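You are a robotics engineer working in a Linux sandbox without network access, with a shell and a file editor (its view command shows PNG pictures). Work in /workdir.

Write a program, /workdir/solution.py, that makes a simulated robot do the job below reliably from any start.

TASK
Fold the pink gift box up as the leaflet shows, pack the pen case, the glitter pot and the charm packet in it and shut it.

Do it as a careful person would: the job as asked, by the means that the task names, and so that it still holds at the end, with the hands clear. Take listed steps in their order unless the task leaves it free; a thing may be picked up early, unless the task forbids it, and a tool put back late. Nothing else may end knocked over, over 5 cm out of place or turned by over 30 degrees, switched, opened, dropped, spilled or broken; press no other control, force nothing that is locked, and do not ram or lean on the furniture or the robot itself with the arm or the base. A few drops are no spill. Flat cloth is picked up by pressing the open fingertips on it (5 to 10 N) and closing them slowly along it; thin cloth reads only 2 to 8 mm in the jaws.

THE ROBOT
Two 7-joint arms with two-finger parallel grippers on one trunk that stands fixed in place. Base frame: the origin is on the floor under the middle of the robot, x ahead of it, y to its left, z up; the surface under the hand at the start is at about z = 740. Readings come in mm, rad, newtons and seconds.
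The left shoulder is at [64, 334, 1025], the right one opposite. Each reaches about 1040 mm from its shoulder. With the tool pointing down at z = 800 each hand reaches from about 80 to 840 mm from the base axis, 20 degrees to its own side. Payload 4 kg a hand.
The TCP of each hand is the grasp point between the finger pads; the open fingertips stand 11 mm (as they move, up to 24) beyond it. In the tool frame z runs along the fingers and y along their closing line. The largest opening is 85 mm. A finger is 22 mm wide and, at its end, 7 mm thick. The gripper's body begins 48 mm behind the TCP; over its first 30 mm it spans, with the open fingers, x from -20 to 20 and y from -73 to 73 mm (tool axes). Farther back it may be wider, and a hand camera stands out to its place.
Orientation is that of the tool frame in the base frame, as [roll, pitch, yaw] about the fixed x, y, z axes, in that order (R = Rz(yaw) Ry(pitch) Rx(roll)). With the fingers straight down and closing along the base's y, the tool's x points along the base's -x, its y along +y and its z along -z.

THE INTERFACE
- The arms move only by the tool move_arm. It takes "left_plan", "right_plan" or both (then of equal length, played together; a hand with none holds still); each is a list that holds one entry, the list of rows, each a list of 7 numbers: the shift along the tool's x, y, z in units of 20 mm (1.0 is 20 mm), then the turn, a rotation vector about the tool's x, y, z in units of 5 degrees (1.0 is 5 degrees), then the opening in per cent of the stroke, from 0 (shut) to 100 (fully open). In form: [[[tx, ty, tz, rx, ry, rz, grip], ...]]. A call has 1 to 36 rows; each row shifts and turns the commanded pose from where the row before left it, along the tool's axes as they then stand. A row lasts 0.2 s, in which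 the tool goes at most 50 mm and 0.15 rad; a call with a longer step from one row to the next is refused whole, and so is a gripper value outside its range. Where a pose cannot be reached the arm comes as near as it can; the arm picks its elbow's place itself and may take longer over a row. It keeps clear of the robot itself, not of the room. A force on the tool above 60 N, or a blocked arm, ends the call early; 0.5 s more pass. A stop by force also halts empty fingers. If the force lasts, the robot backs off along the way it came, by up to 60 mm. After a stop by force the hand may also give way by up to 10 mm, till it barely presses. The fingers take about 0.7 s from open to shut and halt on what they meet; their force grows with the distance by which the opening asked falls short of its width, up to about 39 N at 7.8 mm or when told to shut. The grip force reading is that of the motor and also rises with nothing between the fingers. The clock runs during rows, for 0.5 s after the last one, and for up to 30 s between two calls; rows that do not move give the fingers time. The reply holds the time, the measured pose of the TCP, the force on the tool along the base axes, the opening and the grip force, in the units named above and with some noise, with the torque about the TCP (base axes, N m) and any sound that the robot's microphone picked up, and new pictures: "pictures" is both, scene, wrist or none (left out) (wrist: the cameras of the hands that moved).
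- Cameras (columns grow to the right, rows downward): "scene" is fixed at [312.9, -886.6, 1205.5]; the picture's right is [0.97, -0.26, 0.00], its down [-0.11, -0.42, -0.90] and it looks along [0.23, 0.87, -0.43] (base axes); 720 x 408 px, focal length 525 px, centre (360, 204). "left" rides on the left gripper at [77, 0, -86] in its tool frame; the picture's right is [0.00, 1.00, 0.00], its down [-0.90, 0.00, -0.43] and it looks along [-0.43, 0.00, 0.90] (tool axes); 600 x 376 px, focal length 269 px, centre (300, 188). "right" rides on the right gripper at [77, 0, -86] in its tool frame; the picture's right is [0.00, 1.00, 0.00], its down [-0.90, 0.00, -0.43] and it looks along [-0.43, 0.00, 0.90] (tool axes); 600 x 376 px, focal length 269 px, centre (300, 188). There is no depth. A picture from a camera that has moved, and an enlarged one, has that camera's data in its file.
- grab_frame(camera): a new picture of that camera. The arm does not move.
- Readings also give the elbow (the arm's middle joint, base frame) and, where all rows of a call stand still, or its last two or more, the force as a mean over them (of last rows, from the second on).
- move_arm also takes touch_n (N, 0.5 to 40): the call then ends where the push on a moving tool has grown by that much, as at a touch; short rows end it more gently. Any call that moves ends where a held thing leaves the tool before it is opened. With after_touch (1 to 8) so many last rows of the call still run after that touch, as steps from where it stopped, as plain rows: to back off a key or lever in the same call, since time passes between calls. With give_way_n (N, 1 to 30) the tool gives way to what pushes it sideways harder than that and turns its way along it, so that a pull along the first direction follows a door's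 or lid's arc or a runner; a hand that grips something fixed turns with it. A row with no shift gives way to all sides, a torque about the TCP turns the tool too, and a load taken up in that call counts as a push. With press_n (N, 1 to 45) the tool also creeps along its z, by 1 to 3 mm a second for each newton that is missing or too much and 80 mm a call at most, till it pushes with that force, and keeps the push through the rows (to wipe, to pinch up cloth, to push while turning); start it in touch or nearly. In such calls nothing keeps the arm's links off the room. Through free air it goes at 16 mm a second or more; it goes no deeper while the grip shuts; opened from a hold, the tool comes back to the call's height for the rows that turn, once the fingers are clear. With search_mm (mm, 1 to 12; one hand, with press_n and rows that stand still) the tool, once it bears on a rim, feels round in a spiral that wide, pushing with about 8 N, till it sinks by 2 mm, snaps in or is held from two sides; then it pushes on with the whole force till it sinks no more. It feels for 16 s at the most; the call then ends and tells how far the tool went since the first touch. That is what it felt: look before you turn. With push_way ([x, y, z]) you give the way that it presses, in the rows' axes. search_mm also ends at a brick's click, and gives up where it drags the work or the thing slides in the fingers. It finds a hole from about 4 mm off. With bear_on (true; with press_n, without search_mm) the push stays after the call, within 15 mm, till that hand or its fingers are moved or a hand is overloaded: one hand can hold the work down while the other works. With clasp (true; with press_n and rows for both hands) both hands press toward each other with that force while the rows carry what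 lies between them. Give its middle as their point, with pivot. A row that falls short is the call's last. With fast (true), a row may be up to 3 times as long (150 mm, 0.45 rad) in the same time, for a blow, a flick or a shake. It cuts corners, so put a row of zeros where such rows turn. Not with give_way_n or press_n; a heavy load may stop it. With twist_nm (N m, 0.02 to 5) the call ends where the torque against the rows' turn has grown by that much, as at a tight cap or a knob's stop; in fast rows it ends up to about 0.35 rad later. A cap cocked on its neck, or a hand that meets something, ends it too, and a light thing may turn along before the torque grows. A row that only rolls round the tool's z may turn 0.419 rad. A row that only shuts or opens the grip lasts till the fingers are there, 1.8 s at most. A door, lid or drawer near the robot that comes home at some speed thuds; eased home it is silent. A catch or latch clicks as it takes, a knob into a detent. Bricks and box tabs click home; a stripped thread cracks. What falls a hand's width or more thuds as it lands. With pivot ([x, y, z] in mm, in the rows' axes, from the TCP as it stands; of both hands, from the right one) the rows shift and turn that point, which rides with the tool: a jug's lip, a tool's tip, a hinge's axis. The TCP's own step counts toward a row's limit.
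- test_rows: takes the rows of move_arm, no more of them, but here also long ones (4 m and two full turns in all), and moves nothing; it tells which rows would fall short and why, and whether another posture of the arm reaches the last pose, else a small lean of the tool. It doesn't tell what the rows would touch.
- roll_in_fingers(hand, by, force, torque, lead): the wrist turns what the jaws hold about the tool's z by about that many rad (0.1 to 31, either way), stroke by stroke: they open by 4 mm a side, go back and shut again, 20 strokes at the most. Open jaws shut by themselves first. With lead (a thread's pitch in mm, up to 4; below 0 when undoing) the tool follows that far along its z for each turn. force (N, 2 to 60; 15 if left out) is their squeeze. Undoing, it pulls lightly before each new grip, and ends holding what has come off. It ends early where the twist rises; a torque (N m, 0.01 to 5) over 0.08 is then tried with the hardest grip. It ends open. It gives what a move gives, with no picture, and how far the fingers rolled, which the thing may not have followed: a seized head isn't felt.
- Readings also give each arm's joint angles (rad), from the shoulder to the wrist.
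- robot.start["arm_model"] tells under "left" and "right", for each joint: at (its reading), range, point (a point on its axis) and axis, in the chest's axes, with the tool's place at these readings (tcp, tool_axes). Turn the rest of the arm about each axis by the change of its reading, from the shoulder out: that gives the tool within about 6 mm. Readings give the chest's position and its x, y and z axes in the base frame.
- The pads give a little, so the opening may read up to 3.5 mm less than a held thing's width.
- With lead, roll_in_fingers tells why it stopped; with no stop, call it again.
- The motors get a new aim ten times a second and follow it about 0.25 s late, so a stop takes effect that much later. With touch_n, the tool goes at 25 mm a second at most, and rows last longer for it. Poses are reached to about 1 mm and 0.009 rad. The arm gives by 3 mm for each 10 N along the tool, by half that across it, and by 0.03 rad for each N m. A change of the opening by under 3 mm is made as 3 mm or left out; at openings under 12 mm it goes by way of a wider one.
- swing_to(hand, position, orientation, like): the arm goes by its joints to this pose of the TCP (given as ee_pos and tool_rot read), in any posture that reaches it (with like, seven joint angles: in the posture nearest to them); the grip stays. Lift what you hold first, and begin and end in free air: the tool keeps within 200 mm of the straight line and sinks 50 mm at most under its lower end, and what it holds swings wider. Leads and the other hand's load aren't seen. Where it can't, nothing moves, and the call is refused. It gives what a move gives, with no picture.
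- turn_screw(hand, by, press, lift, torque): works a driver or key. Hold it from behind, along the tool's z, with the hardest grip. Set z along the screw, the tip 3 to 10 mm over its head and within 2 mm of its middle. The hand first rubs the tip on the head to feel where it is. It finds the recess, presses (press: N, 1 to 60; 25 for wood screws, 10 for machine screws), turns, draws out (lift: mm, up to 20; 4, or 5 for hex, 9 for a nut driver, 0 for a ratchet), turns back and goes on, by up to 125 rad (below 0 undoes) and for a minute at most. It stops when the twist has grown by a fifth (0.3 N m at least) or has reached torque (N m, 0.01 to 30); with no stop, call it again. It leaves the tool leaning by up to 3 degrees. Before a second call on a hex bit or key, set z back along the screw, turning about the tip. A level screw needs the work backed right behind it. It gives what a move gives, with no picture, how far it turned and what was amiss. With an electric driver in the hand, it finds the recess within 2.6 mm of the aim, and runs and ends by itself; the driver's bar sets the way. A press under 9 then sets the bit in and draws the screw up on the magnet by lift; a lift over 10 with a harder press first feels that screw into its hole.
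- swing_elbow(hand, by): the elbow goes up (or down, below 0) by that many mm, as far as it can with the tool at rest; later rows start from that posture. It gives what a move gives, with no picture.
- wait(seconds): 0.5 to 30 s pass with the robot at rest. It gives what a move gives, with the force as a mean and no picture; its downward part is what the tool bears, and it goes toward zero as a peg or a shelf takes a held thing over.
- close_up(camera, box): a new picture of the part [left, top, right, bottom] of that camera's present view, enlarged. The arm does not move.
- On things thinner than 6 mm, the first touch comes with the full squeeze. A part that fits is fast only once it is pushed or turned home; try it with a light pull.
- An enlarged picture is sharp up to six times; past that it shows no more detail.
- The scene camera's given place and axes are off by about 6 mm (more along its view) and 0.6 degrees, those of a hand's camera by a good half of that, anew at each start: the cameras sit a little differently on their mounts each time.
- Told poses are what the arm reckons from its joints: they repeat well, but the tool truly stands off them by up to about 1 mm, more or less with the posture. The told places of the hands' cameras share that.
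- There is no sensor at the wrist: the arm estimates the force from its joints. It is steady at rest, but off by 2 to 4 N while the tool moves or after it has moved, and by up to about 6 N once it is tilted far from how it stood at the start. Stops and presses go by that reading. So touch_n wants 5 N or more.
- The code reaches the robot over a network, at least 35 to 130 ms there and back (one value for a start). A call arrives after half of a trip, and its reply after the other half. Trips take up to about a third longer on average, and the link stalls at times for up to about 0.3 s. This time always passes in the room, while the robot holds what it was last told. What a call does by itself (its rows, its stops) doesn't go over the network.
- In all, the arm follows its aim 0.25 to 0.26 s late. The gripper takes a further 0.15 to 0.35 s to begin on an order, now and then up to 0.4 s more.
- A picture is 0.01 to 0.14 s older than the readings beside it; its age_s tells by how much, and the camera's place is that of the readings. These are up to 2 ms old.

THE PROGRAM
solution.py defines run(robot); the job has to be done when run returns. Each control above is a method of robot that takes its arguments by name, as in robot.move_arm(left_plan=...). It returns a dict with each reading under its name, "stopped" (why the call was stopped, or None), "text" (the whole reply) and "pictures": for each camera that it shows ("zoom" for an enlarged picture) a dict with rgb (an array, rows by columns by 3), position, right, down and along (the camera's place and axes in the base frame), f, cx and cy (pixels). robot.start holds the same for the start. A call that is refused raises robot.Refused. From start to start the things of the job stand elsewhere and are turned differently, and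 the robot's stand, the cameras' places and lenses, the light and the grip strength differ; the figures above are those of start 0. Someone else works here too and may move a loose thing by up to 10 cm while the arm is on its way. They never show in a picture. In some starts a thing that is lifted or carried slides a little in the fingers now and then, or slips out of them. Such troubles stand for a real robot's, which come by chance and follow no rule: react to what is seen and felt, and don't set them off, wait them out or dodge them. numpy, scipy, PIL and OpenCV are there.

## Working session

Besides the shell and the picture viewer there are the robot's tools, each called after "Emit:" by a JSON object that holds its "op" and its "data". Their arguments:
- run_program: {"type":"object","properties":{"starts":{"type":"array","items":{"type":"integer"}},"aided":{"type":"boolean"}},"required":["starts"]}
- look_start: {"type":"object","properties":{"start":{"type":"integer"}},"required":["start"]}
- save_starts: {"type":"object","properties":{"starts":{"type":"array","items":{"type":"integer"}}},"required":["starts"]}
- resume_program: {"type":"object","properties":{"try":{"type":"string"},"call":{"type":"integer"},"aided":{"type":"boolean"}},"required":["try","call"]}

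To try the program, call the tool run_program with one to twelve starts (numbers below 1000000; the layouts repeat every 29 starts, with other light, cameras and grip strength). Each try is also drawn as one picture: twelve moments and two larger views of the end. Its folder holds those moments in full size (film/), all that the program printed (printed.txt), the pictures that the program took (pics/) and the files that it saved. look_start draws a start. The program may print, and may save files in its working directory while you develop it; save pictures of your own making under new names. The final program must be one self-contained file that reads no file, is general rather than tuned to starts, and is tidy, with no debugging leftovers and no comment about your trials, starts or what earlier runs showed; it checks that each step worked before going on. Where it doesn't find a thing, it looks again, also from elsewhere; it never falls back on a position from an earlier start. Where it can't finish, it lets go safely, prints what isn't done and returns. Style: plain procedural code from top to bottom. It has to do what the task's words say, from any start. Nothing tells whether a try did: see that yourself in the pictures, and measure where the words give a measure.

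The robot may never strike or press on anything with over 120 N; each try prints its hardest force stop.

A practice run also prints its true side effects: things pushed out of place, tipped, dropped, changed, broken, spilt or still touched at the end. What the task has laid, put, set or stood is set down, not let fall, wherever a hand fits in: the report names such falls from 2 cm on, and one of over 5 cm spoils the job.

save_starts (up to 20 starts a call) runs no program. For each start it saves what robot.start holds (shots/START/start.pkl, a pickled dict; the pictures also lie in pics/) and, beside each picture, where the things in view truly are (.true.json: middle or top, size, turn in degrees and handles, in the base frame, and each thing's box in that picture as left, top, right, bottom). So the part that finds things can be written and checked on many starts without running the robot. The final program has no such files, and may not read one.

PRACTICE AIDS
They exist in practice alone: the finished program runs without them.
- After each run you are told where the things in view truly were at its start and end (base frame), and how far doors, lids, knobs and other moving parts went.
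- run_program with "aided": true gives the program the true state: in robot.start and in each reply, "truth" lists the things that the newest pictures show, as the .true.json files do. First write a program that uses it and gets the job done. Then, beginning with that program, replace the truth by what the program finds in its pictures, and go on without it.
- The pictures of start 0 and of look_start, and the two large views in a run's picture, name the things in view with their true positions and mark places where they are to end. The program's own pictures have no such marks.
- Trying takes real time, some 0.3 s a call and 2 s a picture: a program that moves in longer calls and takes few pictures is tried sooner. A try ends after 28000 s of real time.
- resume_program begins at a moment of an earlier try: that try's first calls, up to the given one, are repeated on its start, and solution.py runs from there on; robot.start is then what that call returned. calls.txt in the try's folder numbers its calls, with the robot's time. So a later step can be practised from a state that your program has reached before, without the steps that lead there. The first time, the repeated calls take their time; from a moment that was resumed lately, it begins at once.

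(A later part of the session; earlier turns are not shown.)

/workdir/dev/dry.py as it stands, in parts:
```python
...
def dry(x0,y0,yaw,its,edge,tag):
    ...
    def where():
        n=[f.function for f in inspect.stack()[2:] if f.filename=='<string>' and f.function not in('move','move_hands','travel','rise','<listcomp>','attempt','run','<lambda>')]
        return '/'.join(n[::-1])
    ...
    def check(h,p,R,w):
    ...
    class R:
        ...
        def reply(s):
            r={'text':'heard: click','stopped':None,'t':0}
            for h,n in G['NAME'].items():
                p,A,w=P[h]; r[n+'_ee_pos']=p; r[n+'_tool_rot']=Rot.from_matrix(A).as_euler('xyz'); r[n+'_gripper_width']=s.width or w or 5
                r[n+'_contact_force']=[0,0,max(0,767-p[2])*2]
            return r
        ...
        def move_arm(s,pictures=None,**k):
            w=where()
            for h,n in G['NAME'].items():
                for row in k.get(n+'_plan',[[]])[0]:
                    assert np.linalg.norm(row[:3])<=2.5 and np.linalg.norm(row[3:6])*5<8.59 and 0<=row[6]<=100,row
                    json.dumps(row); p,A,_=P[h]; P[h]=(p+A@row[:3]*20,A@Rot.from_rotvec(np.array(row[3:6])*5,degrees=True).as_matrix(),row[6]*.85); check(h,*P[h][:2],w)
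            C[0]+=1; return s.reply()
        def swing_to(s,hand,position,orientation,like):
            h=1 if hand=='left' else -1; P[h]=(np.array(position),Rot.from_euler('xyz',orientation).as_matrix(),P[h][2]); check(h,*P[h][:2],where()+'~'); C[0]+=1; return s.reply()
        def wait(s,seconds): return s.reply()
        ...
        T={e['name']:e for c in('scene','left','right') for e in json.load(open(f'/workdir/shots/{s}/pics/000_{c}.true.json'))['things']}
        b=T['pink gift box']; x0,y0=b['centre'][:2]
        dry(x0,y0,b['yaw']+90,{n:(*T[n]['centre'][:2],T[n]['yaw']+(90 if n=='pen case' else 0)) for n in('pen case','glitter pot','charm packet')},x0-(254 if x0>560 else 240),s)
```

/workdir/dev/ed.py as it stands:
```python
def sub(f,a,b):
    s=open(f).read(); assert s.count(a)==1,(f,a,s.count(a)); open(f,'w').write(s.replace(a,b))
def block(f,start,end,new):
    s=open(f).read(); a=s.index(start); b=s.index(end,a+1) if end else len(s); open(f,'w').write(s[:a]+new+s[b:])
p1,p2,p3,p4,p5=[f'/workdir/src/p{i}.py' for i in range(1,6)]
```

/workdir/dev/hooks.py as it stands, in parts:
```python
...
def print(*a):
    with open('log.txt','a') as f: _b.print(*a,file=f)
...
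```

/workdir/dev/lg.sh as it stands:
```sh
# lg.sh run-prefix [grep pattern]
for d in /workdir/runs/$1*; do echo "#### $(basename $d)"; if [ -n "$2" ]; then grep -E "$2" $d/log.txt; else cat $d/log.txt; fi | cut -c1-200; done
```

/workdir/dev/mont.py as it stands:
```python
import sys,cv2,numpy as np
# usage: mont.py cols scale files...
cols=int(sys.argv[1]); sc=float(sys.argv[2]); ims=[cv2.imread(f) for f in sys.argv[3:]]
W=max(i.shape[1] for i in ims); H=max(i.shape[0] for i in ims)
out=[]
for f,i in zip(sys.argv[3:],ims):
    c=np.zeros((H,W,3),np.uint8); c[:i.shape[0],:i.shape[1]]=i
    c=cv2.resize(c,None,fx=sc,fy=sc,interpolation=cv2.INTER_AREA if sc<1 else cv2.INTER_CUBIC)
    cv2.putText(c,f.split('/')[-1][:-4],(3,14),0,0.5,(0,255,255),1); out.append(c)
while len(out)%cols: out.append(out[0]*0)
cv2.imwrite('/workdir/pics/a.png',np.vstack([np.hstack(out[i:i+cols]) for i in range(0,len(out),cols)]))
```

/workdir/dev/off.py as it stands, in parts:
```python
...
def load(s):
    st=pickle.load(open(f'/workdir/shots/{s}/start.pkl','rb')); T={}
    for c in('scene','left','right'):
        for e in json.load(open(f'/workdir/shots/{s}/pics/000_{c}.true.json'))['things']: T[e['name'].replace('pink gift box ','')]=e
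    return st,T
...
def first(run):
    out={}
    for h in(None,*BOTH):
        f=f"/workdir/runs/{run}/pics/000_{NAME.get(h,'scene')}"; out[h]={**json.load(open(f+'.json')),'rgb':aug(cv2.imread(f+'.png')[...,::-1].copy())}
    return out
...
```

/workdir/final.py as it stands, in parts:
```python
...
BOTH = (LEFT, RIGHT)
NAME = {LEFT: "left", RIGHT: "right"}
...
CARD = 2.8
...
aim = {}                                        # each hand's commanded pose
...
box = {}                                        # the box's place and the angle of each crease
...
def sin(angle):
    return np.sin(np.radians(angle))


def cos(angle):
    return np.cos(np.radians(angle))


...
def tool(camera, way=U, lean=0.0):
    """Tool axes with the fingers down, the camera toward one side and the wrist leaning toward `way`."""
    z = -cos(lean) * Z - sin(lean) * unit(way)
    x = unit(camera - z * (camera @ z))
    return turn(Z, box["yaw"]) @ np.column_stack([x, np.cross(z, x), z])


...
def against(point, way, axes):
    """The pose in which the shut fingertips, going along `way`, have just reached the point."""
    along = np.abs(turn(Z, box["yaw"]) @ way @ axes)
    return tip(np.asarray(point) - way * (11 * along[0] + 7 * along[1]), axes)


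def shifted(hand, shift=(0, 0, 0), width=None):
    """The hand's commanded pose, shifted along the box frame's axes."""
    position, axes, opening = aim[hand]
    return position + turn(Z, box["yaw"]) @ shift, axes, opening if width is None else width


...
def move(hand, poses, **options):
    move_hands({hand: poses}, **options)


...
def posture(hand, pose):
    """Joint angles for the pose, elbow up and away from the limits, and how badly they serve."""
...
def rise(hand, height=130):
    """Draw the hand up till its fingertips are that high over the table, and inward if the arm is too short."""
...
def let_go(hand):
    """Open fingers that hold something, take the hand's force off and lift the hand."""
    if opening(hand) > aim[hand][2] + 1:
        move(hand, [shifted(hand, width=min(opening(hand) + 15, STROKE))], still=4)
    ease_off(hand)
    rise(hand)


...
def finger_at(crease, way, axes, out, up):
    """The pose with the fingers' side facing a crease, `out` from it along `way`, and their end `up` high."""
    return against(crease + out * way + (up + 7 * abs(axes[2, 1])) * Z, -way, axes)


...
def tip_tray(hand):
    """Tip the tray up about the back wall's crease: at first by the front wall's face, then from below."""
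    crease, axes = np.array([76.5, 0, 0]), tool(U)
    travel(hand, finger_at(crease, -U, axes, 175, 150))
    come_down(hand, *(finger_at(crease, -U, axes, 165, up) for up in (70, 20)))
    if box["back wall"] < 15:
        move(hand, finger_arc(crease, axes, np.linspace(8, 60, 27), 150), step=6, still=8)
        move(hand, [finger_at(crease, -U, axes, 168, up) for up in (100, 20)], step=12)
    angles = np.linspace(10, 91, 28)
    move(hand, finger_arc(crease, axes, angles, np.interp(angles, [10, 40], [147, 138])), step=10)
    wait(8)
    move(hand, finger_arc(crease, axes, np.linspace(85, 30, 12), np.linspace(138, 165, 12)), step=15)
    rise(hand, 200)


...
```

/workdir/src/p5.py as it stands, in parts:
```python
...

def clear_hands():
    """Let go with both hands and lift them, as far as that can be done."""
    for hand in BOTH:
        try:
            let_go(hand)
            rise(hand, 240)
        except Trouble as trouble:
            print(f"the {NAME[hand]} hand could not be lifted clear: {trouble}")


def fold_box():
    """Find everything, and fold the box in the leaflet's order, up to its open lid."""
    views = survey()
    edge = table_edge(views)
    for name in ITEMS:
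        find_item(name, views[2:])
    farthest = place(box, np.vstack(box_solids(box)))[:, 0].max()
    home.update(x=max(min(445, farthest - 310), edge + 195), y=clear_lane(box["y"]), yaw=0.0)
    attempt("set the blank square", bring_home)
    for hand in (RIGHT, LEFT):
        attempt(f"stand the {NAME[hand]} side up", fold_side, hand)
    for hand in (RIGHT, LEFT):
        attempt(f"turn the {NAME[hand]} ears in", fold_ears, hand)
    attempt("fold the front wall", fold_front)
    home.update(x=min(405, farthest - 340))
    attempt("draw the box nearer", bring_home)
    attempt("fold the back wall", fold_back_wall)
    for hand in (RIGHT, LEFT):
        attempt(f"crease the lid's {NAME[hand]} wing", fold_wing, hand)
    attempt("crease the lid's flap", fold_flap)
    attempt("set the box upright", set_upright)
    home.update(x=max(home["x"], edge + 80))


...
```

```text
truly, at the start (base frame, mm): pink gift box middle [394.0, -50.0, 741.0], turned -101.0 degrees; pen case middle [343.0, 191.0, 749.0], turned -143.0 degrees; pink gift box inside top [396.0, -51.0, 743.0], turned -101.0 degrees; glitter pot middle [369.0, -388.0, 750.0], turned -101.0 degrees; charm packet middle [449.0, -416.0, 749.0], turned -107.0 degrees; pink gift box left side middle [416.0, 63.0, 741.0], turned to 0.0 degrees (shut 90.0, open 0.0); pink gift box left front ear middle [315.0, 83.0, 741.0], turned to -0.0 degrees (shut 90.0, open 0.0); pink gift box front wall middle [295.0, -31.0, 741.0], turned to -0.0 degrees (shut 90.0, open 0.0); pink gift box wall top middle [268.0, -26.0, 741.0], turned to -0.0 degrees (shut 90.0, open 0.0); pink gift box left back ear middle [514.0, 44.0, 741.0], turned to 0.0 degrees (shut 90.0, open 0.0); pink gift box inner wall middle [242.0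, -21.0, 741.0], turned to 0.0 degrees (shut 90.0, open 0.0); pink gift box back wall middle [493.0, -69.0, 741.0], turned to -0.0 degrees (shut 90.0, open 0.0); pink gift box right side middle [372.0, -164.0, 741.0], turned to 0.0 degrees (shut 90.0, open 0.0); pink gift box right front ear middle [272.0, -144.0, 741.0], turned to -0.0 degrees (shut 90.0, open 0.0); pink gift box right back ear middle [471.0, -182.0, 741.0], turned to 0.0 degrees (shut 90.0, open 0.0); pink gift box left lid wing middle [610.0, 16.0, 741.0], turned to 0.0 degrees (shut 90.0, open 0.0)
truly, at the end (base frame, mm): pink gift box right lid wing middle [373.0, -161.0, 769.0], turned to 93.8 degrees (shut 90.0, open 0.0); pink gift box left lid wing middle [372.0, 11.0, 769.0], turned to 92.9 degrees (shut 90.0, open 0.0); pink gift box right side middle [368.0, -166.0, 766.0], turned to 91.4 degrees (shut 90.0, open 0.0); pink gift box left side middle [367.0, 16.0, 766.0], turned to 91.4 degrees (shut 90.0, open 0.0); pink gift box lid middle [375.0, -75.0, 788.0], turned to 93.9 degrees (shut 90.0, open 0.0); pink gift box wall top middle [294.0, -75.0, 789.0], turned to 91.5 degrees (shut 90.0, open 0.0); pink gift box lid flap middle [303.0, -75.0, 766.0], turned to 85.8 degrees (shut 90.0, open 0.0); pink gift box inner wall middle [298.0, -75.0, 766.0], turned to 87.7 degrees (shut 90.0, open 0.0); pink gift box front wall middle [291.0, -75.0, 766.0], turned to 89.4 degrees (shut 90.0, open 0.0); pink gift box back wall middle [445.0, -75.0, 766.0], turned to 87.5 degrees (shut 90.0, open 0.0)
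truly, parts that move: pink gift box left side turns from 90 (shut) to 0 (open) degrees: 0 at the start, -0.1 to 160.5 on the way, 91.4 at the end; pink gift box left front ear turns from 90 (shut) to 0 (open) degrees: -0 at the start, -77.5 to 161 on the way, 89.6 at the end; pink gift box front wall turns from 90 (shut) to 0 (open) degrees: -0 at the start, -0 to 91.1 on the way, 89.4 at the end; pink gift box wall top turns from 90 (shut) to 0 (open) degrees: -0 at the start, -0 to 97.9 on the way, 91.5 at the end; pink gift box left back ear turns from 90 (shut) to 0 (open) degrees: 0 at the start, -77.4 to 160.1 on the way, 91 at the end; pink gift box inner wall turns from 90 (shut) to 0 (open) degrees: 0 at the start, 0 to 108.5 on the way, 87.7 at the end; pink gift box back wall turns from 90 (shut) to 0 (open) degrees: -0 at the start, -0.9 to 91.1 on the way, 87.5 at the end; pink gift box right side turns from 90 (shut) to 0 (open) degrees: 0 at the start, -0.1 to 161.1 on the way, 91.4 at the end

start 216: the program ran to its end; ended at 1109 s after 461 calls; force stops 0; side effects: none; picture: runs/077_start216/film.png
truly, at the start (base frame, mm): pink gift box middle [433.0, 1.0, 741.0], turned -103.0 degrees; pen case middle [350.0, 359.0, 749.0], turned 175.0 degrees; pink gift box inside top [434.0, 0.0, 743.0], turned -103.0 degrees; glitter pot middle [336.0, -205.0, 750.0], turned -76.0 degrees; charm packet middle [428.0, -223.0, 749.0], turned -77.0 degrees; pink gift box right back ear middle [504.0, -135.0, 741.0], turned to 0.0 degrees (shut 90.0, open 0.0); pink gift box right lid wing middle [603.0, -147.0, 741.0], turned to 0.0 degrees (shut 90.0, open 0.0); pink gift box right side middle [406.0, -112.0, 741.0], turned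 to 0.0 degrees (shut 90.0, open 0.0); pink gift box back wall middle [531.0, -22.0, 741.0], turned to -0.0 degrees (shut 90.0, open 0.0); pink gift box left side middle [459.0, 113.0, 741.0], turned to 0.0 degrees (shut 90.0, open 0.0); pink gift box lid middle [624.0, -44.0, 741.0], turned to 0.0 degrees (shut 90.0, open 0.0); pink gift box left back ear middle [557.0, 90.0, 741.0], turned to 0.0 degrees (shut 90.0, open 0.0); pink gift box left front ear middle [359.0, 137.0, 741.0], turned to -0.0 degrees (shut 90.0, open 0.0); pink gift box right front ear middle [307.0, -88.0, 741.0], turned to -0.0 degrees (shut 90.0, open 0.0); pink gift box lid flap middle [712.0, -65.0, 741.0], turned to 0.0 degrees (shut 90.0, open 0.0); pink gift box left lid wing middle [651.0, 58.0, 741.0], turned to 0.0 degrees (shut 90.0, open 0.0)
truly, at the end (base frame, mm): pink gift box left lid wing middle [410.0, 100.0, 769.0], turned to 94.4 degrees (shut 90.0, open 0.0); pink gift box right lid wing middle [411.0, -72.0, 769.0], turned to 93.4 degrees (shut 90.0, open 0.0); pink gift box left side middle [405.0, 105.0, 766.0], turned to 91.3 degrees (shut 90.0, open 0.0); pink gift box right side middle [407.0, -77.0, 766.0], turned to 91.3 degrees (shut 90.0, open 0.0); pink gift box lid middle [413.0, 14.0, 787.0], turned to 94.0 degrees (shut 90.0, open 0.0); pink gift box wall top middle [333.0, 14.0, 789.0], turned to 91.3 degrees (shut 90.0, open 0.0); pink gift box lid flap middle [341.0, 14.0, 766.0], turned to 85.6 degrees (shut 90.0, open 0.0); pink gift box inner wall middle [336.0, 14.0, 766.0], turned to 87.8 degrees (shut 90.0, open 0.0); pink gift box back wall middle [484.0, 15.0, 766.0], turned to 87.6 degrees (shut 90.0, open 0.0); pink gift box front wall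 middle [329.0, 14.0, 766.0], turned to 89.4 degrees (shut 90.0, open 0.0)
truly, parts that move: pink gift box right back ear turns from 90 (shut) to 0 (open) degrees: 0 at the start, -78.8 to 156.3 on the way, 90.9 at the end; pink gift box right lid wing turns from 90 (shut) to 0 (open) degrees: 0 at the start, 0 to 156.7 on the way, 93.4 at the end; pink gift box right side turns from 90 (shut) to 0 (open) degrees: 0 at the start, -0.1 to 160.9 on the way, 91.3 at the end; pink gift box back wall turns from 90 (shut) to 0 (open) degrees: -0 at the start, -0.2 to 91.3 on the way, 87.6 at the end; pink gift box left side turns from 90 (shut) to 0 (open) degrees: 0 at the start, 0 to 160.9 on the way, 91.3 at the end; pink gift box lid turns from 90 (shut) to 0 (open) degrees: 0 at the start, -0.3 to 94 on the way, 94 at the end; pink gift box left back ear turns from 90 (shut) to 0 (open) degrees: 0 at the start, -78.8 to 157.3 on the way, 90.8 at the end; pink gift box left front ear turns from 90 (shut) to 0 (open) degrees: -0 at the start, -78.8 to 160.7 on the way, 89.6 at the end

start 217: the program ran to its end; ended at 1040 s after 436 calls; force stops 0; side effects: none; picture: runs/077_start217/film.png
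truly, at the start (base frame, mm): pink gift box middle [401.0, 5.0, 741.0], turned -100.0 degrees; pen case middle [432.0, 288.0, 749.0], turned -160.0 degrees; pink gift box inside top [402.0, 5.0, 743.0], turned -100.0 degrees; glitter pot middle [368.0, -254.0, 750.0], turned -70.0 degrees; charm packet middle [469.0, -225.0, 749.0], turned -103.0 degrees; pink gift box right back ear middle [478.0, -127.0, 741.0], turned to 0.0 degrees (shut 90.0, open 0.0); pink gift box left side middle [421.0, 119.0, 741.0], turned to 0.0 degrees (shut 90.0, open 0.0); pink gift box right lid wing middle [578.0, -134.0, 741.0], turned to 0.0 degrees (shut 90.0, open 0.0); pink gift box left back ear middle [520.0, 101.0, 741.0], turned to 0.0 degrees (shut 90.0, open 0.0); pink gift box left front ear middle [321.0, 137.0, 741.0], turned to -0.0 degrees (shut 90.0, open 0.0); pink gift box right side middle [380.0, -109.0, 741.0], turned to 0.0 degrees (shut 90.0, open 0.0); pink gift box back wall middle [500.0, -13.0, 741.0], turned to -0.0 degrees (shut 90.0, open 0.0); pink gift box front wall middle [301.0, 23.0, 741.0], turned to -0.0 degrees (shut 90.0, open 0.0); pink gift box left lid wing middle [616.0, 73.0, 741.0], turned to 0.0 degrees (shut 90.0, open 0.0); pink gift box lid middle [594.0, -30.0, 741.0], turned to 0.0 degrees (shut 90.0, open 0.0); pink gift box wall top middle [275.0, 28.0, 741.0], turned to -0.0 degrees (shut 90.0, open 0.0)
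truly, at the end (base frame, mm): pink gift box left lid wing middle [381.0, 92.0, 768.0], turned to 93.7 degrees (shut 90.0, open 0.0); pink gift box right lid wing middle [381.0, -80.0, 768.0], turned to 93.5 degrees (shut 90.0, open 0.0); pink gift box right side middle [376.0, -85.0, 766.0], turned to 91.4 degrees (shut 90.0, open 0.0); pink gift box left side middle [376.0, 97.0, 766.0], turned to 90.6 degrees (shut 90.0, open 0.0); pink gift box lid middle [383.0, 6.0, 786.0], turned to 95.0 degrees (shut 90.0, open 0.0); pink gift box wall top middle [302.0, 6.0, 789.0], turned to 91.1 degrees (shut 90.0, open 0.0); pink gift box inner wall middle [306.0, 6.0, 766.0], turned to 88.1 degrees (shut 90.0, open 0.0); pink gift box back wall middle [453.0, 6.0, 766.0], turned to 87.6 degrees (shut 90.0, open 0.0); pink gift box front wall middle [299.0, 6.0, 766.0], turned to 89.4 degrees (shut 90.0, open 0.0)
truly, parts that move: pink gift box right back ear turns from 90 (shut) to 0 (open) degrees: 0 at the start, -78.3 to 159.9 on the way, 91 at the end; pink gift box left side turns from 90 (shut) to 0 (open) degrees: 0 at the start, -0.1 to 160.8 on the way, 90.6 at the end; pink gift box right lid wing turns from 90 (shut) to 0 (open) degrees: 0 at the start, 0 to 156.8 on the way, 93.5 at the end; pink gift box left back ear turns from 90 (shut) to 0 (open) degrees: 0 at the start, -78.5 to 156 on the way, 90.5 at the end; pink gift box left front ear turns from 90 (shut) to 0 (open) degrees: -0 at the start, -78.5 to 157.2 on the way, 89.6 at the end; pink gift box right side turns from 90 (shut) to 0 (open) degrees: 0 at the start, -0.1 to 160.7 on the way, 91.4 at the end; pink gift box back wall turns from 90 (shut) to 0 (open) degrees: -0 at the start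, -0.4 to 91 on the way, 87.6 at the end; pink gift box front wall turns from 90 (shut) to 0 (open) degrees: -0 at the start, -0 to 91.3 on the way, 89.4 at the end
```

```bash
cd /workdir; bash dev/lg.sh 077 '^[a-zNS]|BAD|held thing|trouble'; echo; sed -n '/== draw the box/,$p' runs/077_start205/log.txt | cut -c1-220; tail -42 runs/077_start205/calls.txt | cut -c1-200
```

```text
#### 077_start204
   TEXT stopped in row 7 (left hand): the held thing left the tool; the commanded pose is now the measured one
pack the pen case: not right yet
   TEXT stopped in row 4 (right hand): the held thing left the tool; the commanded pose is now the measured one
pack the charm packet: not right yet
#### 077_start205
   TEXT stopped in row 10 (left hand): the held thing left the tool; the commanded pose is now the measured one
fold the back wall: a move ended early: out of reach
   s1 trouble t=578 70.0 -1.0 0 {'BW': 86.3} F [-2.  0.  1.] [-1.  1. 30.] w
the left hand could not be lifted clear: a move ended early: out of reach
Stopped: the left arm has no way there: it found no way there; nothing moved. Not done: fold the box, pack the pen case, pack the glitter pot, pack the charm packet, shut the box.
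   s2 trouble t=584 8.0 -1.0 0 {'BW': 29.4} F [-6.  4. 26.] [  5.  -5. -25.] w
#### 077_start206
#### 077_start208
   TEXT stopped in row 5 (right hand): the held thing left the tool; the commanded pose is now the measured one
pack the glitter pot: not right yet
#### 077_start209
#### 077_start210
#### 077_start211
   TEXT stopped in row 9 (right hand): the held thing left the tool; the commanded pose is now the measured one
#### 077_start212
#### 077_start213
#### 077_start214
   TEXT stopped in row 13 (left hand): the held thing left the tool; the commanded pose is now the measured one
#### 077_start216
pack the pen case: the pen case is not in the fingers
   s1 trouble t=844 -1.0 -0.0 0 {'RLW': 93.5, 'BW': 42.2, 'LF': 52.4, 'LLW': 94.4, 'WT': 91.5, 'IW': 87.6} F [-0.  0. -1.] [-2.  0. -0.] w 10.1/0
#### 077_start217

== draw the box nearer t=491.2 []
  v23 t=513 n=2 ok (405,-165,-0.3) err [-15.6  -4.6 -13.9]
  v24 pen case (508,143,11) err 2.2 -0.6 -0.7 z=749 tilt=0
  v25 glitter pot (420,-398,0) err -3.3 0.9 2.0 z=750 tilt=0
  v26 charm packet NONE
   clear_lane -> -165.2
== fold the back wall t=523.9 []
  v27 t=548 n=1 ok (406,-165,-0.2) err [ 1.5  0.6 -0.2] WT=85/92
   TEXT left hand out of reach, approached as far as the arm can: row 29 (row 29: the arm would meet the other arm; short by 7.0 mm and 0.0 rad)
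fold the back wall: a move ended early: out of reach
   s1 trouble t=578 70.0 -1.0 0 {'BW': 86.3} F [-2.  0.  1.] [-1.  1. 30.] w
   TEXT left hand out of reach, approached as far as the arm can: row 1 (row 1: the arm would meet the other arm; short by 11.0 mm and 0.0 rad)
the left hand could not be lifted clear: a move ended early: out of reach
Stopped: the left arm has no way there: it found no way there; nothing moved. Not done: fold the box, pack the pen case, pack the glitter pot, pack the charm packet, shut the box.
   s2 trouble t=584 8.0 -1.0 0 {'BW': 29.4} F [-6.  4. 26.] [  5.  -5. -25.] w
200 491.4 s grab_frame
201 493.9 s move_arm
202 495.7 s swing_to
203 500.3 s move_arm
204 502.1 s move_arm
205 505.4 s move_arm
206 507.2 s move_arm
207 508.5 s move_arm
208 509.9 s move_arm
209 512.1 s swing_to
210 513.1 s swing_to
211 513.1 s grab_frame
212 513.3 s grab_frame
213 518.7 s swing_to
214 523.9 s swing_to
215 523.9 s grab_frame
216 524.0 s grab_frame
217 531.2 s swing_to
218 537.0 s move_arm
219 539.0 s move_arm
220 540.3 s move_arm
221 541.7 s move_arm
222 542.9 s move_arm
223 547.8 s swing_to
224 547.8 s grab_frame
225 552.3 s swing_to
226 553.5 s move_arm
227 556.4 s move_arm
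228 564.2 s move_arm
229 565.0 s move_arm
230 568.8 s move_arm
231 577.9 s move_arm
232 578.0 s grab_frame
233 579.7 s move_arm
234 580.6 s move_arm
235 581.4 s move_arm
236 582.7 s move_arm
237 583.9 s move_arm
238 584.1 s grab_frame
239 585.6 s move_arm
240 586.5 s move_arm
241 587.3 s move_arm
```

```bash
cd /workdir; for d in runs/077*; do echo $d $(sed -n '/== fold the back/,/== crease/p' $d/log.txt | grep -o 'BW=[0-9/]*' | tr '\n' ' ') $(grep -o 'LF=[0-9/]*' $d/log.txt| tr '\n' ' ') $(sed -n '/== set the box upright/,/== pack/p' $d/log.txt | grep -o '(.*\]' | tr '\n' ' '); done; ls runs/077_start205/*.png; python3 dev/mont.py 4 1 runs/077_start205/s*.png
```

```text
runs/077_start204 BW=43/43 LF=55/53 LF=59/52 LF=90/86 (406,-117,-0.1) err [ 0.7 -0.8 0.2]
runs/077_start205
runs/077_start206 BW=43/43 LF=59/54 LF=90/86 (374,-68,-0.1) err [-0. 0.3 0.2]
runs/077_start208 BW=43/43 LF=57/52 LF=90/86 (405,46,0.2) err [ 0.4 -0.3 -0.1]
runs/077_start209 BW=43/43 LF=56/53 LF=90/86 (405,44,0.2) err [ 1.1 -0.4 0.2]
runs/077_start210 BW=43/43 LF=57/52 LF=90/85 (407,-19,-0.3) err [ 0.7 -0.7 0.2]
runs/077_start211 BW=43/42 LF=57/54 LF=60/54 LF=90/86 (407,-148,0.1) err [-0.2 -0.9 0.1]
runs/077_start212 BW=43/43 LF=57/54 LF=57/86 (400,100,0.3) err [-1.2 0.5 0.3]
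runs/077_start213 BW=43/43 LF=54/52 LF=57/52 LF=59/85 (405,78,0.6) err [-0.1 -0.1 0.4]
runs/077_start214 BW=43/43 LF=60/53 LF=57/53 LF=58/86 (367,-75,0.0) err [-1.6 0.2 0. ]
runs/077_start216 BW=43/43 LF=57/52 LF=90/86 (407,13,0.3) err [ 0.9 0.4 -0.1]
runs/077_start217 BW=43/43 LF=56/52 LF=60/52 LF=57/52 LF=56/85 (375,3,0.4) err [-0.4 -2.3 0.4]
runs/077_start205/film.png
runs/077_start205/s01.png
runs/077_start205/s02.png
```

View /workdir/pics/a.png

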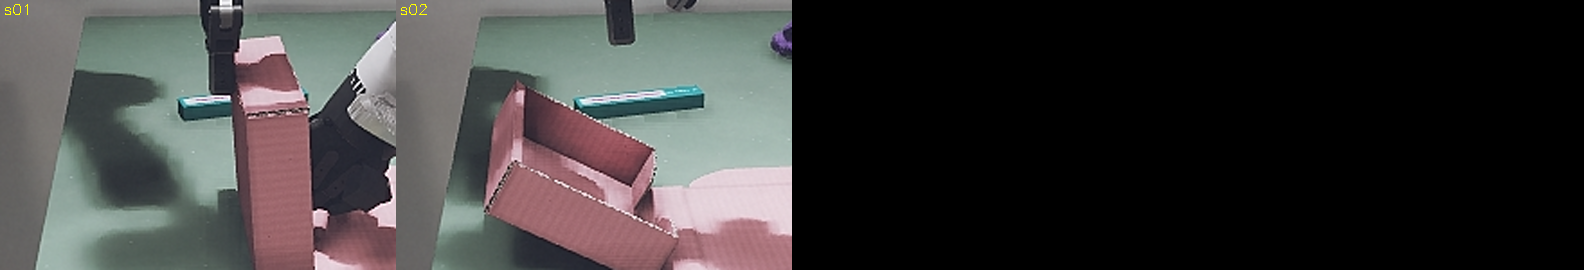

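```bash
cd /workdir; ls runs/077_start205/ runs/077_start205/pics | tail -30; tail -5 runs/077_start205/printed.txt; ls runs/077_start205/film
```

```text
153_left.json
153_left.png
163_left.json
163_left.png
177_left.json
177_left.png
178_right.json
178_right.png
186_left.json
186_left.png
196_left.json
196_left.png
240_left.json
240_left.png
241_right.json
241_right.png
252_left.json
252_left.png
253_right.json
253_right.png
257_left.json
257_left.png
258_right.json
258_right.png
267_left.json
267_left.png
276_scene.json
276_scene.png
283_scene.json
283_scene.png
00_0s.png
01_31s.png
02_66s.png
03_88s.png
04_114s.png
05_148s.png
06_204s.png
07_256s.png
08_333s.png
09_416s.png
10_548s.png
11_587s.png
```

View /workdir/runs/077_start205/film.png

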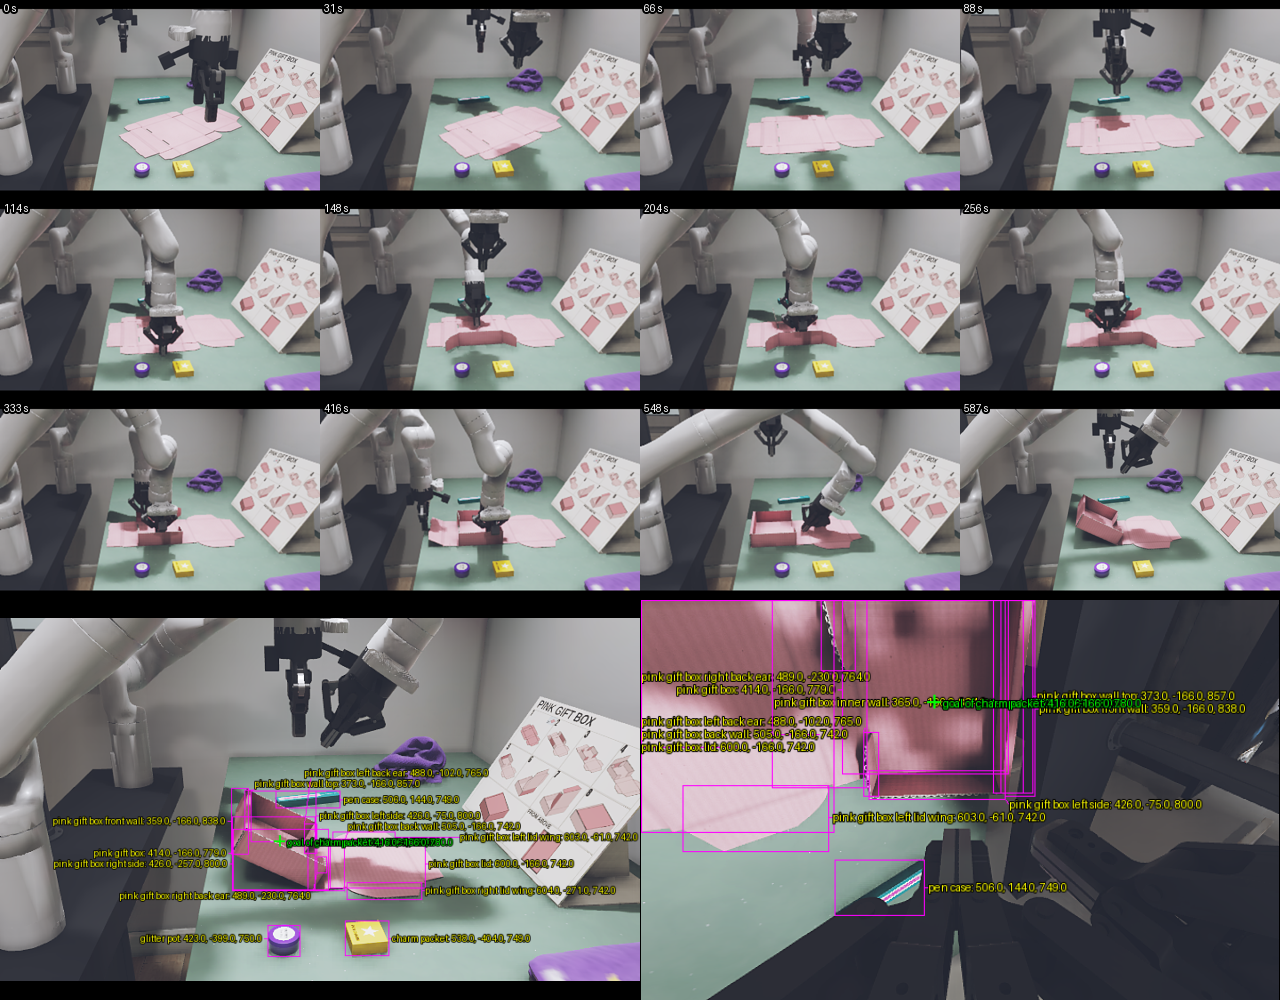

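```bash
cd /workdir; for s in 204 208 216; do echo "## $s"; sed -n '/== pack the pen/,/== set the box sq/p' runs/077_start$s/log.txt | cut -c1-150 | grep -v clear_lane; done; echo; grep -h -A3 "held thing" runs/0[567]*/log.txt | grep -E "pen case|glitter pot|charm packet" | grep " err " | cut -c1-120; python3 - <<'EOF'
import pickle,numpy as np
st=pickle.load(open('/workdir/shots/12/start.pkl','rb'))
m=st['arm_model']['left']
for k in m: print(k,np.round(m[k],2).tolist())
EOF
```

```text
## 204
== pack the pen case t=804.4 ['pen case']
  v39 pen case (563,241,22) err -2.8 -0.7 1.3 z=749 tilt=0
  v40 pen case (563,243,-158) err -3.0 0.7 1.1 z=749 tilt=0
  v41 pen case (565,241,-158) err -0.5 -1.1 0.5 z=749 tilt=0
   gripped pen case 29.2 lean 0
   TEXT stopped in row 7 (left hand): the held thing left the tool; the commanded pose is now the measured one
  v42 t=848 n=1 ok (406,-117,-0.2) err [ 0.4 -0.4  0.1]
  v43 t=850 n=2 ok (407,-115,-0.1) err [1.4 1.2 0.2] FW=88/89 WT=84/92 LF=59/52
  v44 pen case NONE
  v45 pen case (521,187,-12) err 0.7 0.8 2.5 z=749 tilt=0
pack the pen case: not right yet
  v46 pen case (520,185,-14) err -0.3 -0.7 0.5 z=749 tilt=0
   gripped pen case 29.2 lean 0
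  v47 t=880 n=1 ok (407,-116,-0.2) err [1.  0.1 0.1]
  v48 t=892 n=2 ok (404,-117,-0.1) err [-1.  -0.1  0.2] LLW=97/95
  v49 pen case (449,-116,-90) err -1.5 1.1 -0.1 z=752 tilt=0
== pack the glitter pot t=892.5 ['glitter pot']
  v50 glitter pot (427,-335,0) err 1.6 0.9 -2.0 z=750 tilt=0
   gripped glitter pot 43.7 lean 0
  v51 t=928 n=1 ok (408,-117,-0.1) err [ 2.3 -0.7  0.2] WT=81/92
  v52 t=941 n=2 ok (407,-116,0.0) err [1.5 0.2 0.3]
  v53 glitter pot (384,-79,-0) err -0.2 1.4 -2.1 z=753 tilt=0
== pack the charm packet t=940.8 ['charm packet']
  v54 charm packet (526,-340,8) err 0.6 0.6 0.3 z=749 tilt=0
   gripped charm packet 48.8 lean 0
   TEXT stopped in row 4 (right hand): the held thing left the tool; the commanded pose is now the measured one
  v55 t=960 n=1 ok (408,-117,-0.1) err [ 2.2 -0.8  0.2]
  v56 t=963 n=2 ok (407,-117,-0.1) err [ 1.9 -0.5  0.2] WT=78/92
  v57 charm packet (525,-339,9) err 0.0 1.1 -0.1 z=749 tilt=0
pack the charm packet: not right yet
  v58 charm packet (525,-339,9) err 0.2 0.9 -0.5 z=749 tilt=0
   gripped charm packet 48.8 lean 0
  v59 t=983 n=1 ok (408,-118,-0.1) err [ 2.5 -1.   0.2]
  v60 t=994 n=2 ok (407,-117,0.1) err [ 2.  -0.5  0.4] LBE=98/92
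  v61 charm packet (385,-149,0) err 0.3 0.9 0.1 z=752 tilt=0
== set the box square t=994.4 []
## 208
== pack the pen case t=820.2 ['pen case']
  v39 pen case (439,345,27) err -0.2 -0.9 0.1 z=749 tilt=0
   gripped pen case 29.7 lean 0
  v40 t=847 n=1 ok (406,46,0.3) err [ 1.2 -0.1 -0.1]
  v41 t=859 n=2 ok (404,46,0.3) err [-0.3 -0.3 -0. ] WT=81/92
  v42 pen case (449,48,-90) err -0.9 0.9 0.3 z=752 tilt=0
== pack the glitter pot t=859.0 ['glitter pot']
  v43 glitter pot (319,-187,0) err -0.5 0.8 1.0 z=750 tilt=0
   gripped glitter pot 43.5 lean 0
  v44 t=892 n=1 ok (407,46,0.2) err [ 2.5 -0.5 -0.1] LLW=97/95
   TEXT stopped in row 5 (right hand): the held thing left the tool; the commanded pose is now the measured one
  v45 t=899 n=2 ok (405,47,0.1) err [ 0.6 -0.  -0.1]
  v46 glitter pot NONE
  v47 glitter pot (424,-79,0) err -0.7 -0.6 6.2 z=750 tilt=0
pack the glitter pot: not right yet
  v48 glitter pot NONE
  v49 glitter pot (501,-136,0) err -1.6 -1.9 -4.8 z=750 tilt=0
  v50 glitter pot (501,-134,0) err -1.6 -0.3 -4.8 z=750 tilt=0
   gripped glitter pot 43.2 lean 0
  v51 t=951 n=1 ok (406,47,0.4) err [1.5 0.3 0.2]
  v52 t=964 n=2 ok (405,47,0.1) err [ 0.1  0.5 -0.1] WT=78/92 RBE=99/92
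  v53 glitter pot (383,85,0) err -2.3 -0.1 25.4 z=753 tilt=0
== pack the charm packet t=964.2 ['charm packet']
  v54 charm packet (454,-181,-25) err -0.4 0.8 -0.6 z=749 tilt=0
   gripped charm packet 49.2 lean 0
  v55 t=986 n=1 ok (406,47,0.2) err [1.6 0.5 0.1]
  v56 t=998 n=2 ok (405,47,0.1) err [0.5 0.1 0. ] LBE=98/92
  v57 charm packet (384,14,0) err -1.5 -0.2 0.1 z=752 tilt=0
== set the box square t=997.9 []
## 216
== pack the pen case t=817.8 ['pen case']
  v39 pen case (350,359,-95) err 0.3 0.2 0.1 z=749 tilt=0
pack the pen case: the pen case is not in the fingers
   s1 trouble t=844 -1.0 -0.0 0 {'RLW': 93.5, 'BW': 42.2, 'LF': 52.4, 'LLW': 94.4, 'WT': 91.5, 'IW': 87.6} F [-0.  0. -1.] [-2.  0. -0.] w 10.1/0
  v40 t=862 n=2 ok (406,13,0.3) err [ 0.8  0.5 -0.1]
  v41 pen case (400,295,-95) err -0.2 -0.3 0.1 z=749 tilt=0
  v42 glitter pot (335,-204,0) err -1.4 1.1 -14.0 z=750 tilt=0
  v43 charm packet (428,-221,13) err -0.2 1.9 -0.2 z=749 tilt=0
  v44 pen case (400,295,-95) err 0.2 0.3 -0.2 z=749 tilt=0
   gripped pen case 29.2 lean 0
  v45 t=900 n=1 ok (407,13,0.3) err [ 1.6  0.6 -0.1] FW=89/89
  v46 t=912 n=2 ok (407,13,0.2) err [ 1.   0.6 -0.2] WT=80/92
  v47 pen case (452,15,-90) err 0.7 2.2 0.0 z=752 tilt=0
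== pack the glitter pot t=911.7 ['glitter pot']
  v48 glitter pot (335,-204,0) err -0.7 0.9 -14.0 z=750 tilt=0
   gripped glitter pot 43.6 lean 0
  v49 t=946 n=1 ok (408,12,0.6) err [ 2.  -0.9  0.2]
  v50 t=958 n=2 ok (408,13,0.3) err [ 2.1  0.  -0.2]
  v51 glitter pot (383,51,1) err -1.7 0.9 -13.4 z=753 tilt=0
== pack the charm packet t=958.5 ['charm packet']
  v52 charm packet (427,-222,13) err -0.8 1.3 -0.2 z=749 tilt=0
   gripped charm packet 49.3 lean 0
  v53 t=978 n=1 ok (408,12,0.5) err [ 1.8 -1.   0.1] LLW=96/94
  v54 t=990 n=2 ok (406,13,0.5) err [0.8 0.4 0.1] WT=78/92
  v55 charm packet (385,-21,-0) err -1.7 1.3 -0.2 z=752 tilt=0
== set the box square t=990.3 []

  v45 glitter pot (327,-185,0) err -2.6 0.5 -13.6 z=750 tilt=0
  v24 glitter pot (412,-112,0) err -2.4 0.2 42.5 z=750 tilt=0
  v57 charm packet (525,-339,9) err 0.0 1.1 -0.1 z=749 tilt=0
  v47 glitter pot (424,-79,0) err -0.7 -0.6 6.2 z=750 tilt=0
at [0.34, 0.43, -0.38, 1.34, 0.16, 1.4, 2.43]
range [[-3.05, 3.05], [-2.2, 2.2], [-3.05, 3.05], [0.03, 2.53], [-3.05, 3.05], [-2.04, 2.04], [-3.05, 3.05]]
point [[60.0, 330.0, -128.4], [61.8, 335.1, 0.0], [146.6, 311.4, 191.2], [225.3, 276.9, 383.3], [376.0, 137.0, 348.7], [454.5, 68.2, 330.6], [454.2, 68.0, 163.1]]
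axis [[0.0, 0.0, -1.0], [0.34, 0.94, 0.0], [0.39, -0.14, 0.91], [0.63, 0.76, -0.15], [0.74, -0.65, -0.17], [0.66, 0.75, -0.0], [-0.0, -0.0, -1.0]]Traceback (most recent call last):
  File "<stdin>", line 4, in <module>
    return _wrapfunc(a, 'round', decimals=decimals, out=out)
    return _wrapit(obj, method, *args, **kwds)
    result = getattr(arr, method)(*args, **kwds)
numpy._core._exceptions._UFuncOutputCastingError: Cannot cast ufunc 'multiply' output from dtype('float64') to dtype('bool') with casting rule 'same_kind'
```

```bash
cd /workdir; cat > dev/arms.py <<'EOF'
# arm-to-arm clearance of a pair of poses, by own IK
import pickle,numpy as np
src=''.join(open(f'/workdir/src/p{i}.py').read() for i in range(1,6)); exec(src)
class R: start=pickle.load(open('/workdir/shots/12/start.pkl','rb'))
robot=R
def chain(hand,pose):
    q,c=posture(hand,pose); m=robot.start['arm_model'][NAME[hand]]
    P=np.array(m['point']+[m['tcp']],float); A=np.array(m['axis'],float)
    for i in range(6,-1,-1):
        B=Rotation.from_rotvec(A[i]*(q[i]-m['at'][i])).as_matrix(); P[i+1:]=(P[i+1:]-P[i])@B.T+P[i]
    return P+robot.start['chest position'],c
def pts(P): return np.vstack([np.linspace(P[a],P[b],25) for a,b in((1,3),(3,5),(5,6))])
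def gap(pl,pr):
    (L,c1),(Rr,c2)=chain(1,pl),chain(-1,pr); d=np.linalg.norm(pts(L)[:,None]-pts(Rr)[None],axis=2)
    i,j=np.unravel_index(d.argmin(),d.shape); return round(d.min()),int(i),int(j),round(max(c1,c2),2)
if __name__=='__main__':
    for x in (365,405):
      for y in (0,-80,-150,-166,-220,-260):
        box.update(x=x,y=y,yaw=0); hand=1; out=[]
        for lean,v,side in((0,0,.4),(10,0,.4),(15,0,.4),(20,0,.4),(15,20,.4),(15,0,.7)):
            holder=against([104,0,CARD],-Z,tool(-hand*V,U-side*hand*V,34))
            out.append(gap(finger_at(np.array([76.5,v*hand,0]),-U,tool(U,hand*V,lean),138*cos(91),138*sin(91)),holder))
        print(x,y,out)
EOF
python3 dev/arms.py; cat dev/x3.py
```

```text
365 0 [(153, 61, 34, np.float64(0.0)), (189, 69, 38, np.float64(0.0)), (203, 72, 39, np.float64(0.0)), (210, 74, 68, np.float64(0.0)), (215, 74, 68, np.float64(0.0)), (208, 74, 68, np.float64(0.0))]
365 -80 [(133, 56, 32, np.float64(0.0)), (176, 63, 35, np.float64(0.0)), (194, 68, 37, np.float64(0.0)), (208, 72, 39, np.float64(0.0)), (210, 70, 38, np.float64(0.0)), (208, 74, 68, np.float64(0.0))]
365 -150 [(113, 51, 29, np.float64(0.0)), (162, 60, 33, np.float64(0.0)), (182, 64, 35, np.float64(0.0)), (200, 69, 37, np.float64(0.0)), (200, 66, 36, np.float64(0.0)), (205, 66, 37, np.float64(0.0))]
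365 -166 [(108, 51, 29, np.float64(0.0)), (159, 58, 32, np.float64(0.0)), (179, 63, 34, np.float64(0.0)), (197, 67, 36, np.float64(0.0)), (197, 65, 35, np.float64(0.0)), (202, 65, 36, np.float64(0.0))]
365 -220 [(90, 49, 28, np.float64(0.0)), (145, 56, 31, np.float64(0.0)), (168, 61, 33, np.float64(0.0)), (188, 65, 35, np.float64(0.0)), (186, 61, 33, np.float64(0.0)), (192, 62, 34, np.float64(0.0))]
365 -260 [(77, 49, 28, np.float64(0.0)), (133, 53, 29, np.float64(0.0)), (158, 58, 31, np.float64(0.0)), (180, 62, 33, np.float64(0.0)), (177, 60, 32, np.float64(0.0)), (183, 60, 33, np.float64(0.0))]
405 0 [(150, 65, 35, np.float64(0.0)), (183, 71, 38, np.float64(0.0)), (196, 74, 39, np.float64(0.0)), (208, 74, 39, np.float64(0.0)), (213, 74, 39, np.float64(0.0)), (208, 74, 68, np.float64(0.0))]
405 -80 [(130, 60, 33, np.float64(0.0)), (170, 66, 35, np.float64(0.0)), (186, 70, 37, np.float64(0.0)), (200, 73, 38, np.float64(0.0)), (203, 72, 38, np.float64(0.0)), (208, 74, 68, np.float64(0.0))]
405 -150 [(111, 57, 31, np.float64(0.0)), (155, 63, 34, np.float64(0.0)), (174, 66, 35, np.float64(0.0)), (191, 70, 36, np.float64(0.0)), (192, 68, 36, np.float64(0.0)), (198, 68, 37, np.float64(0.0))]
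405 -166 [(106, 57, 31, np.float64(0.0)), (152, 62, 33, np.float64(0.0)), (171, 66, 35, np.float64(0.0)), (188, 69, 36, np.float64(0.0)), (189, 67, 35, np.float64(0.0)), (195, 67, 36, np.float64(0.0))]
405 -220 [(89, 55, 30, np.float64(0.0)), (138, 60, 32, np.float64(0.0)), (159, 63, 33, np.float64(0.0)), (178, 67, 35, np.float64(0.0)), (178, 65, 34, np.float64(0.0)), (184, 65, 35, np.float64(0.0))]
405 -260 [(83, 54, 29, np.float64(0.26)), (127, 59, 31, np.float64(0.0)), (149, 62, 32, np.float64(0.0)), (169, 65, 33, np.float64(0.0)), (168, 62, 32, np.float64(0.0)), (175, 62, 33, np.float64(0.0))]
# injected drops: DROPS = [(name,u,v),...]
_ci=carry_in
def dropped(name,u,v):
    global carry_in
    def once(name,hand,lean):
        global carry_in
        carry_in=_ci
        camera=-hand*90*(name=='pen case'); w=opening(hand)
        move(hand,[shifted(hand,68*Z)],step=25)
        p=(*gripping(np.array([u,v,73.]),box['yaw']+camera,lean,w)[:2],10)
        move(hand,[p],step=25,still=1)
        move(hand,[shifted(hand,width=w+12)],still=3); move(hand,[shifted(hand,width=10)],still=3)
        items[name]={'x':p[0][0],'y':p[0][1],'yaw':box['yaw']+camera}
        _snap('dropped'); t=_T.get(name); print('   DROPPED',name,u,v,'->',t and (local(box,t['centre']).round(0),t['yaw'],t['tilt']))
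    carry_in=once
    attempt(f'pack the {name}',pack,name)
def run(r):
    restore(r,'055_start11',step='pack_the_pen_case')
    for d in DROPS:
        try: dropped(*d)
        except Trouble as t: print('FAILED',t); break
    _snap('end')
```

```bash
cd /workdir; cat > /tmp/e.py <<'EOF'
exec(open('/workdir/dev/ed.py').read())
sub(p4,"crease, axes = np.array([76.5, 0, 0]), tool(U)\n","crease, axes = np.array([76.5, 0, 0]), tool(U, hand * V, 15)\n")
block(p5,'def clear_hands():','def fold_box(','''def clear_hands():
    """Let go with both hands and lift them apart. A hand that the other arm is in the way of goes aside first."""
    for hand in sorted(BOTH, key=lambda hand: -aim[hand][0][2]):
        for aside in (0, 20, 40):
            try:
                move(hand, [shifted(hand, aside * (hand * V + 0.3 * Z))])
                let_go(hand)
                move(hand, [shifted(hand, hand * 40 * V)])
                rise(hand, 240)
                break
            except Trouble as trouble:
                print(f"the {NAME[hand]} hand is not clear yet: {trouble}")


''')
f='/workdir/dev/dry.py'
sub(f,"            C[0]+=1; return s.reply()\n        def swing_to","            C[0]+=1; armgap(w); return s.reply()\n        def swing_to")
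sub(f,"check(h,*P[h][:2],where()+'~'); C[0]+=1;","check(h,*P[h][:2],where()+'~'); armgap(where()+'~'); C[0]+=1;")
sub(f,"    class R:\n","""    CH={}
    def armgap(w):
        if not __import__('os').environ.get('ARMS') or np.linalg.norm(P[1][0]-P[-1][0])>400: return
        import arms
        g=[]
        for h in(1,-1):
            k=(h,P[h][0].round(0).tobytes(),P[h][1].round(2).tobytes())
            if k not in CH: CH[k]=arms.pts(arms.chain(h,P[h])[0])
            g.append(CH[k])
        d=np.linalg.norm(g[0][:,None]-g[1][None],axis=2).min()
        if d<150: worst[(w,0,'arms')]=max(worst.get((w,0,'arms'),-1e9),-round(d))
    class R:
""")
sub(f,"        b=T['pink gift box']; x0,y0=b['centre'][:2]\n","""        dy=float(__import__('os').environ.get('DY',0))
        for e in T.values():
            if 'centre' in e: e['centre'][1]+=dy
        b=T['pink gift box']; x0,y0=b['centre'][:2]
""")
EOF
python3 /tmp/e.py; (ARMS=1 python3 dev/dry.py 2 & ARMS=1 DY=-60 python3 dev/dry.py 2 & ARMS=1 DY=-100 python3 dev/dry.py 3 & ARMS=1 DY=80 python3 dev/dry.py 9 & wait)
```

```text
3 (399.0, -190.0, 6.0) calls 382 {'fold_box/survey/go_to_look:-1:roll': 10, 'fold_box/bring_home/slide_by_wall~:1:roll': 20, 'fold_box/bring_home/slide_by_wall:1:roll': 20, 'fold_box/fold_side/bend_up:0:arms': 150, 'fold_box/fold_ears/bend_ear/come_down:-1:near': 261, 'fold_box/fold_ears/bend_ear:-1:near': 237, 'fold_box/fold_front/roll_inner_wall:1:gap': 14, 'fold_box/fold_front/press_tabs:-1:near': 272, 'shut_lid/swing_lid_over/swing_by_lid:0:arms': 148, 'shut_lid/swing_lid_over/ease_off:0:arms': 146, 'shut_lid/swing_lid_over:0:arms': 120, 'shut_lid/tuck_flap:0:arms': 124, 'shut_lid/tuck_flap/guide_lid:0:arms': 145, 'shut_lid:0:arms': 147, 'shut_lid:1:gap': 17, 'shut_lid:-1:gap': 16}
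2 (547.0, -166.0, 30.0) calls 382 {'fold_box/survey/go_to_look:-1:roll': 10, 'fold_box/bring_home/slide_by_wall~:1:roll': 8, 'fold_box/bring_home/slide_by_wall:1:roll': 8, 'fold_box/fold_side/bend_up:0:arms': 150, 'fold_box/fold_front/roll_inner_wall:1:gap': 14, 'shut_lid/swing_lid_over/ease_off:0:arms': 150, 'shut_lid/swing_lid_over:0:arms': 118, 'shut_lid/tuck_flap:0:arms': 126, 'shut_lid:0:arms': 147, 'shut_lid:1:gap': 17, 'shut_lid:-1:gap': 16}
9 (450.0, 180.0, 36.0) calls 382 {'fold_box/survey/go_to_look:-1:roll': 10, 'fold_box/fold_side/bend_up:0:arms': 150, 'fold_box/fold_ears/bend_ear:1:near': 262, 'fold_box/fold_front/roll_inner_wall:-1:gap': 14, 'shut_lid/swing_lid_over/swing_by_lid:0:arms': 144, 'shut_lid/swing_lid_over/ease_off:0:arms': 141, 'shut_lid/swing_lid_over:0:arms': 110, 'shut_lid/tuck_flap:0:arms': 119, 'shut_lid/tuck_flap/guide_lid:0:arms': 144, 'shut_lid:0:arms': 147, 'shut_lid:-1:gap': 17, 'shut_lid:1:gap': 16}
2 (547.0, -226.0, 30.0) calls 382 {'fold_box/survey/go_to_look:-1:roll': 10, 'fold_box/bring_home/slide_by_wall~:1:far': 751, 'fold_box/bring_home/slide_by_wall~:1:roll': 5, 'fold_box/bring_home/slide_by_wall:1:far': 744, 'fold_box/bring_home/slide_by_wall:1:roll': 5, 'fold_box/fold_side/bend_up:0:arms': 150, 'fold_box/fold_ears/bend_ear:1:far': 744, 'fold_box/fold_ears/finish_holding/go_to_look:1:far': 734, 'fold_box/fold_front/roll_inner_wall:1:gap': 14, 'fold_box/fold_back_wall/tip_tray:0:arms': 147, 'fold_box/fold_wing/set_crease/bend_up:1:far': 740, 'fold_box/set_upright~:1:far': 729, 'pack:1:far': 724, 'pack/go_to_look:1:far': 724, 'shut_lid/swing_lid_over/swing_by_lid/push_lid_up:0:arms': 146, 'shut_lid/swing_lid_over/swing_by_lid/push_lid_up/come_down:0:arms': 122, 'shut_lid/swing_lid_over/swing_by_lid:0:arms': 116, 'shut_lid/swing_lid_over/ease_off:0:arms':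 112, 'shut_lid/swing_lid_over:0:arms': 78, 'shut_lid/tuck_flap:0:arms': 95, 'shut_lid/tuck_flap/guide_lid:0:arms': 124, 'shut_lid:0:arms': 129, 'shut_lid:1:gap': 17, 'shut_lid:-1:gap': 16}
```

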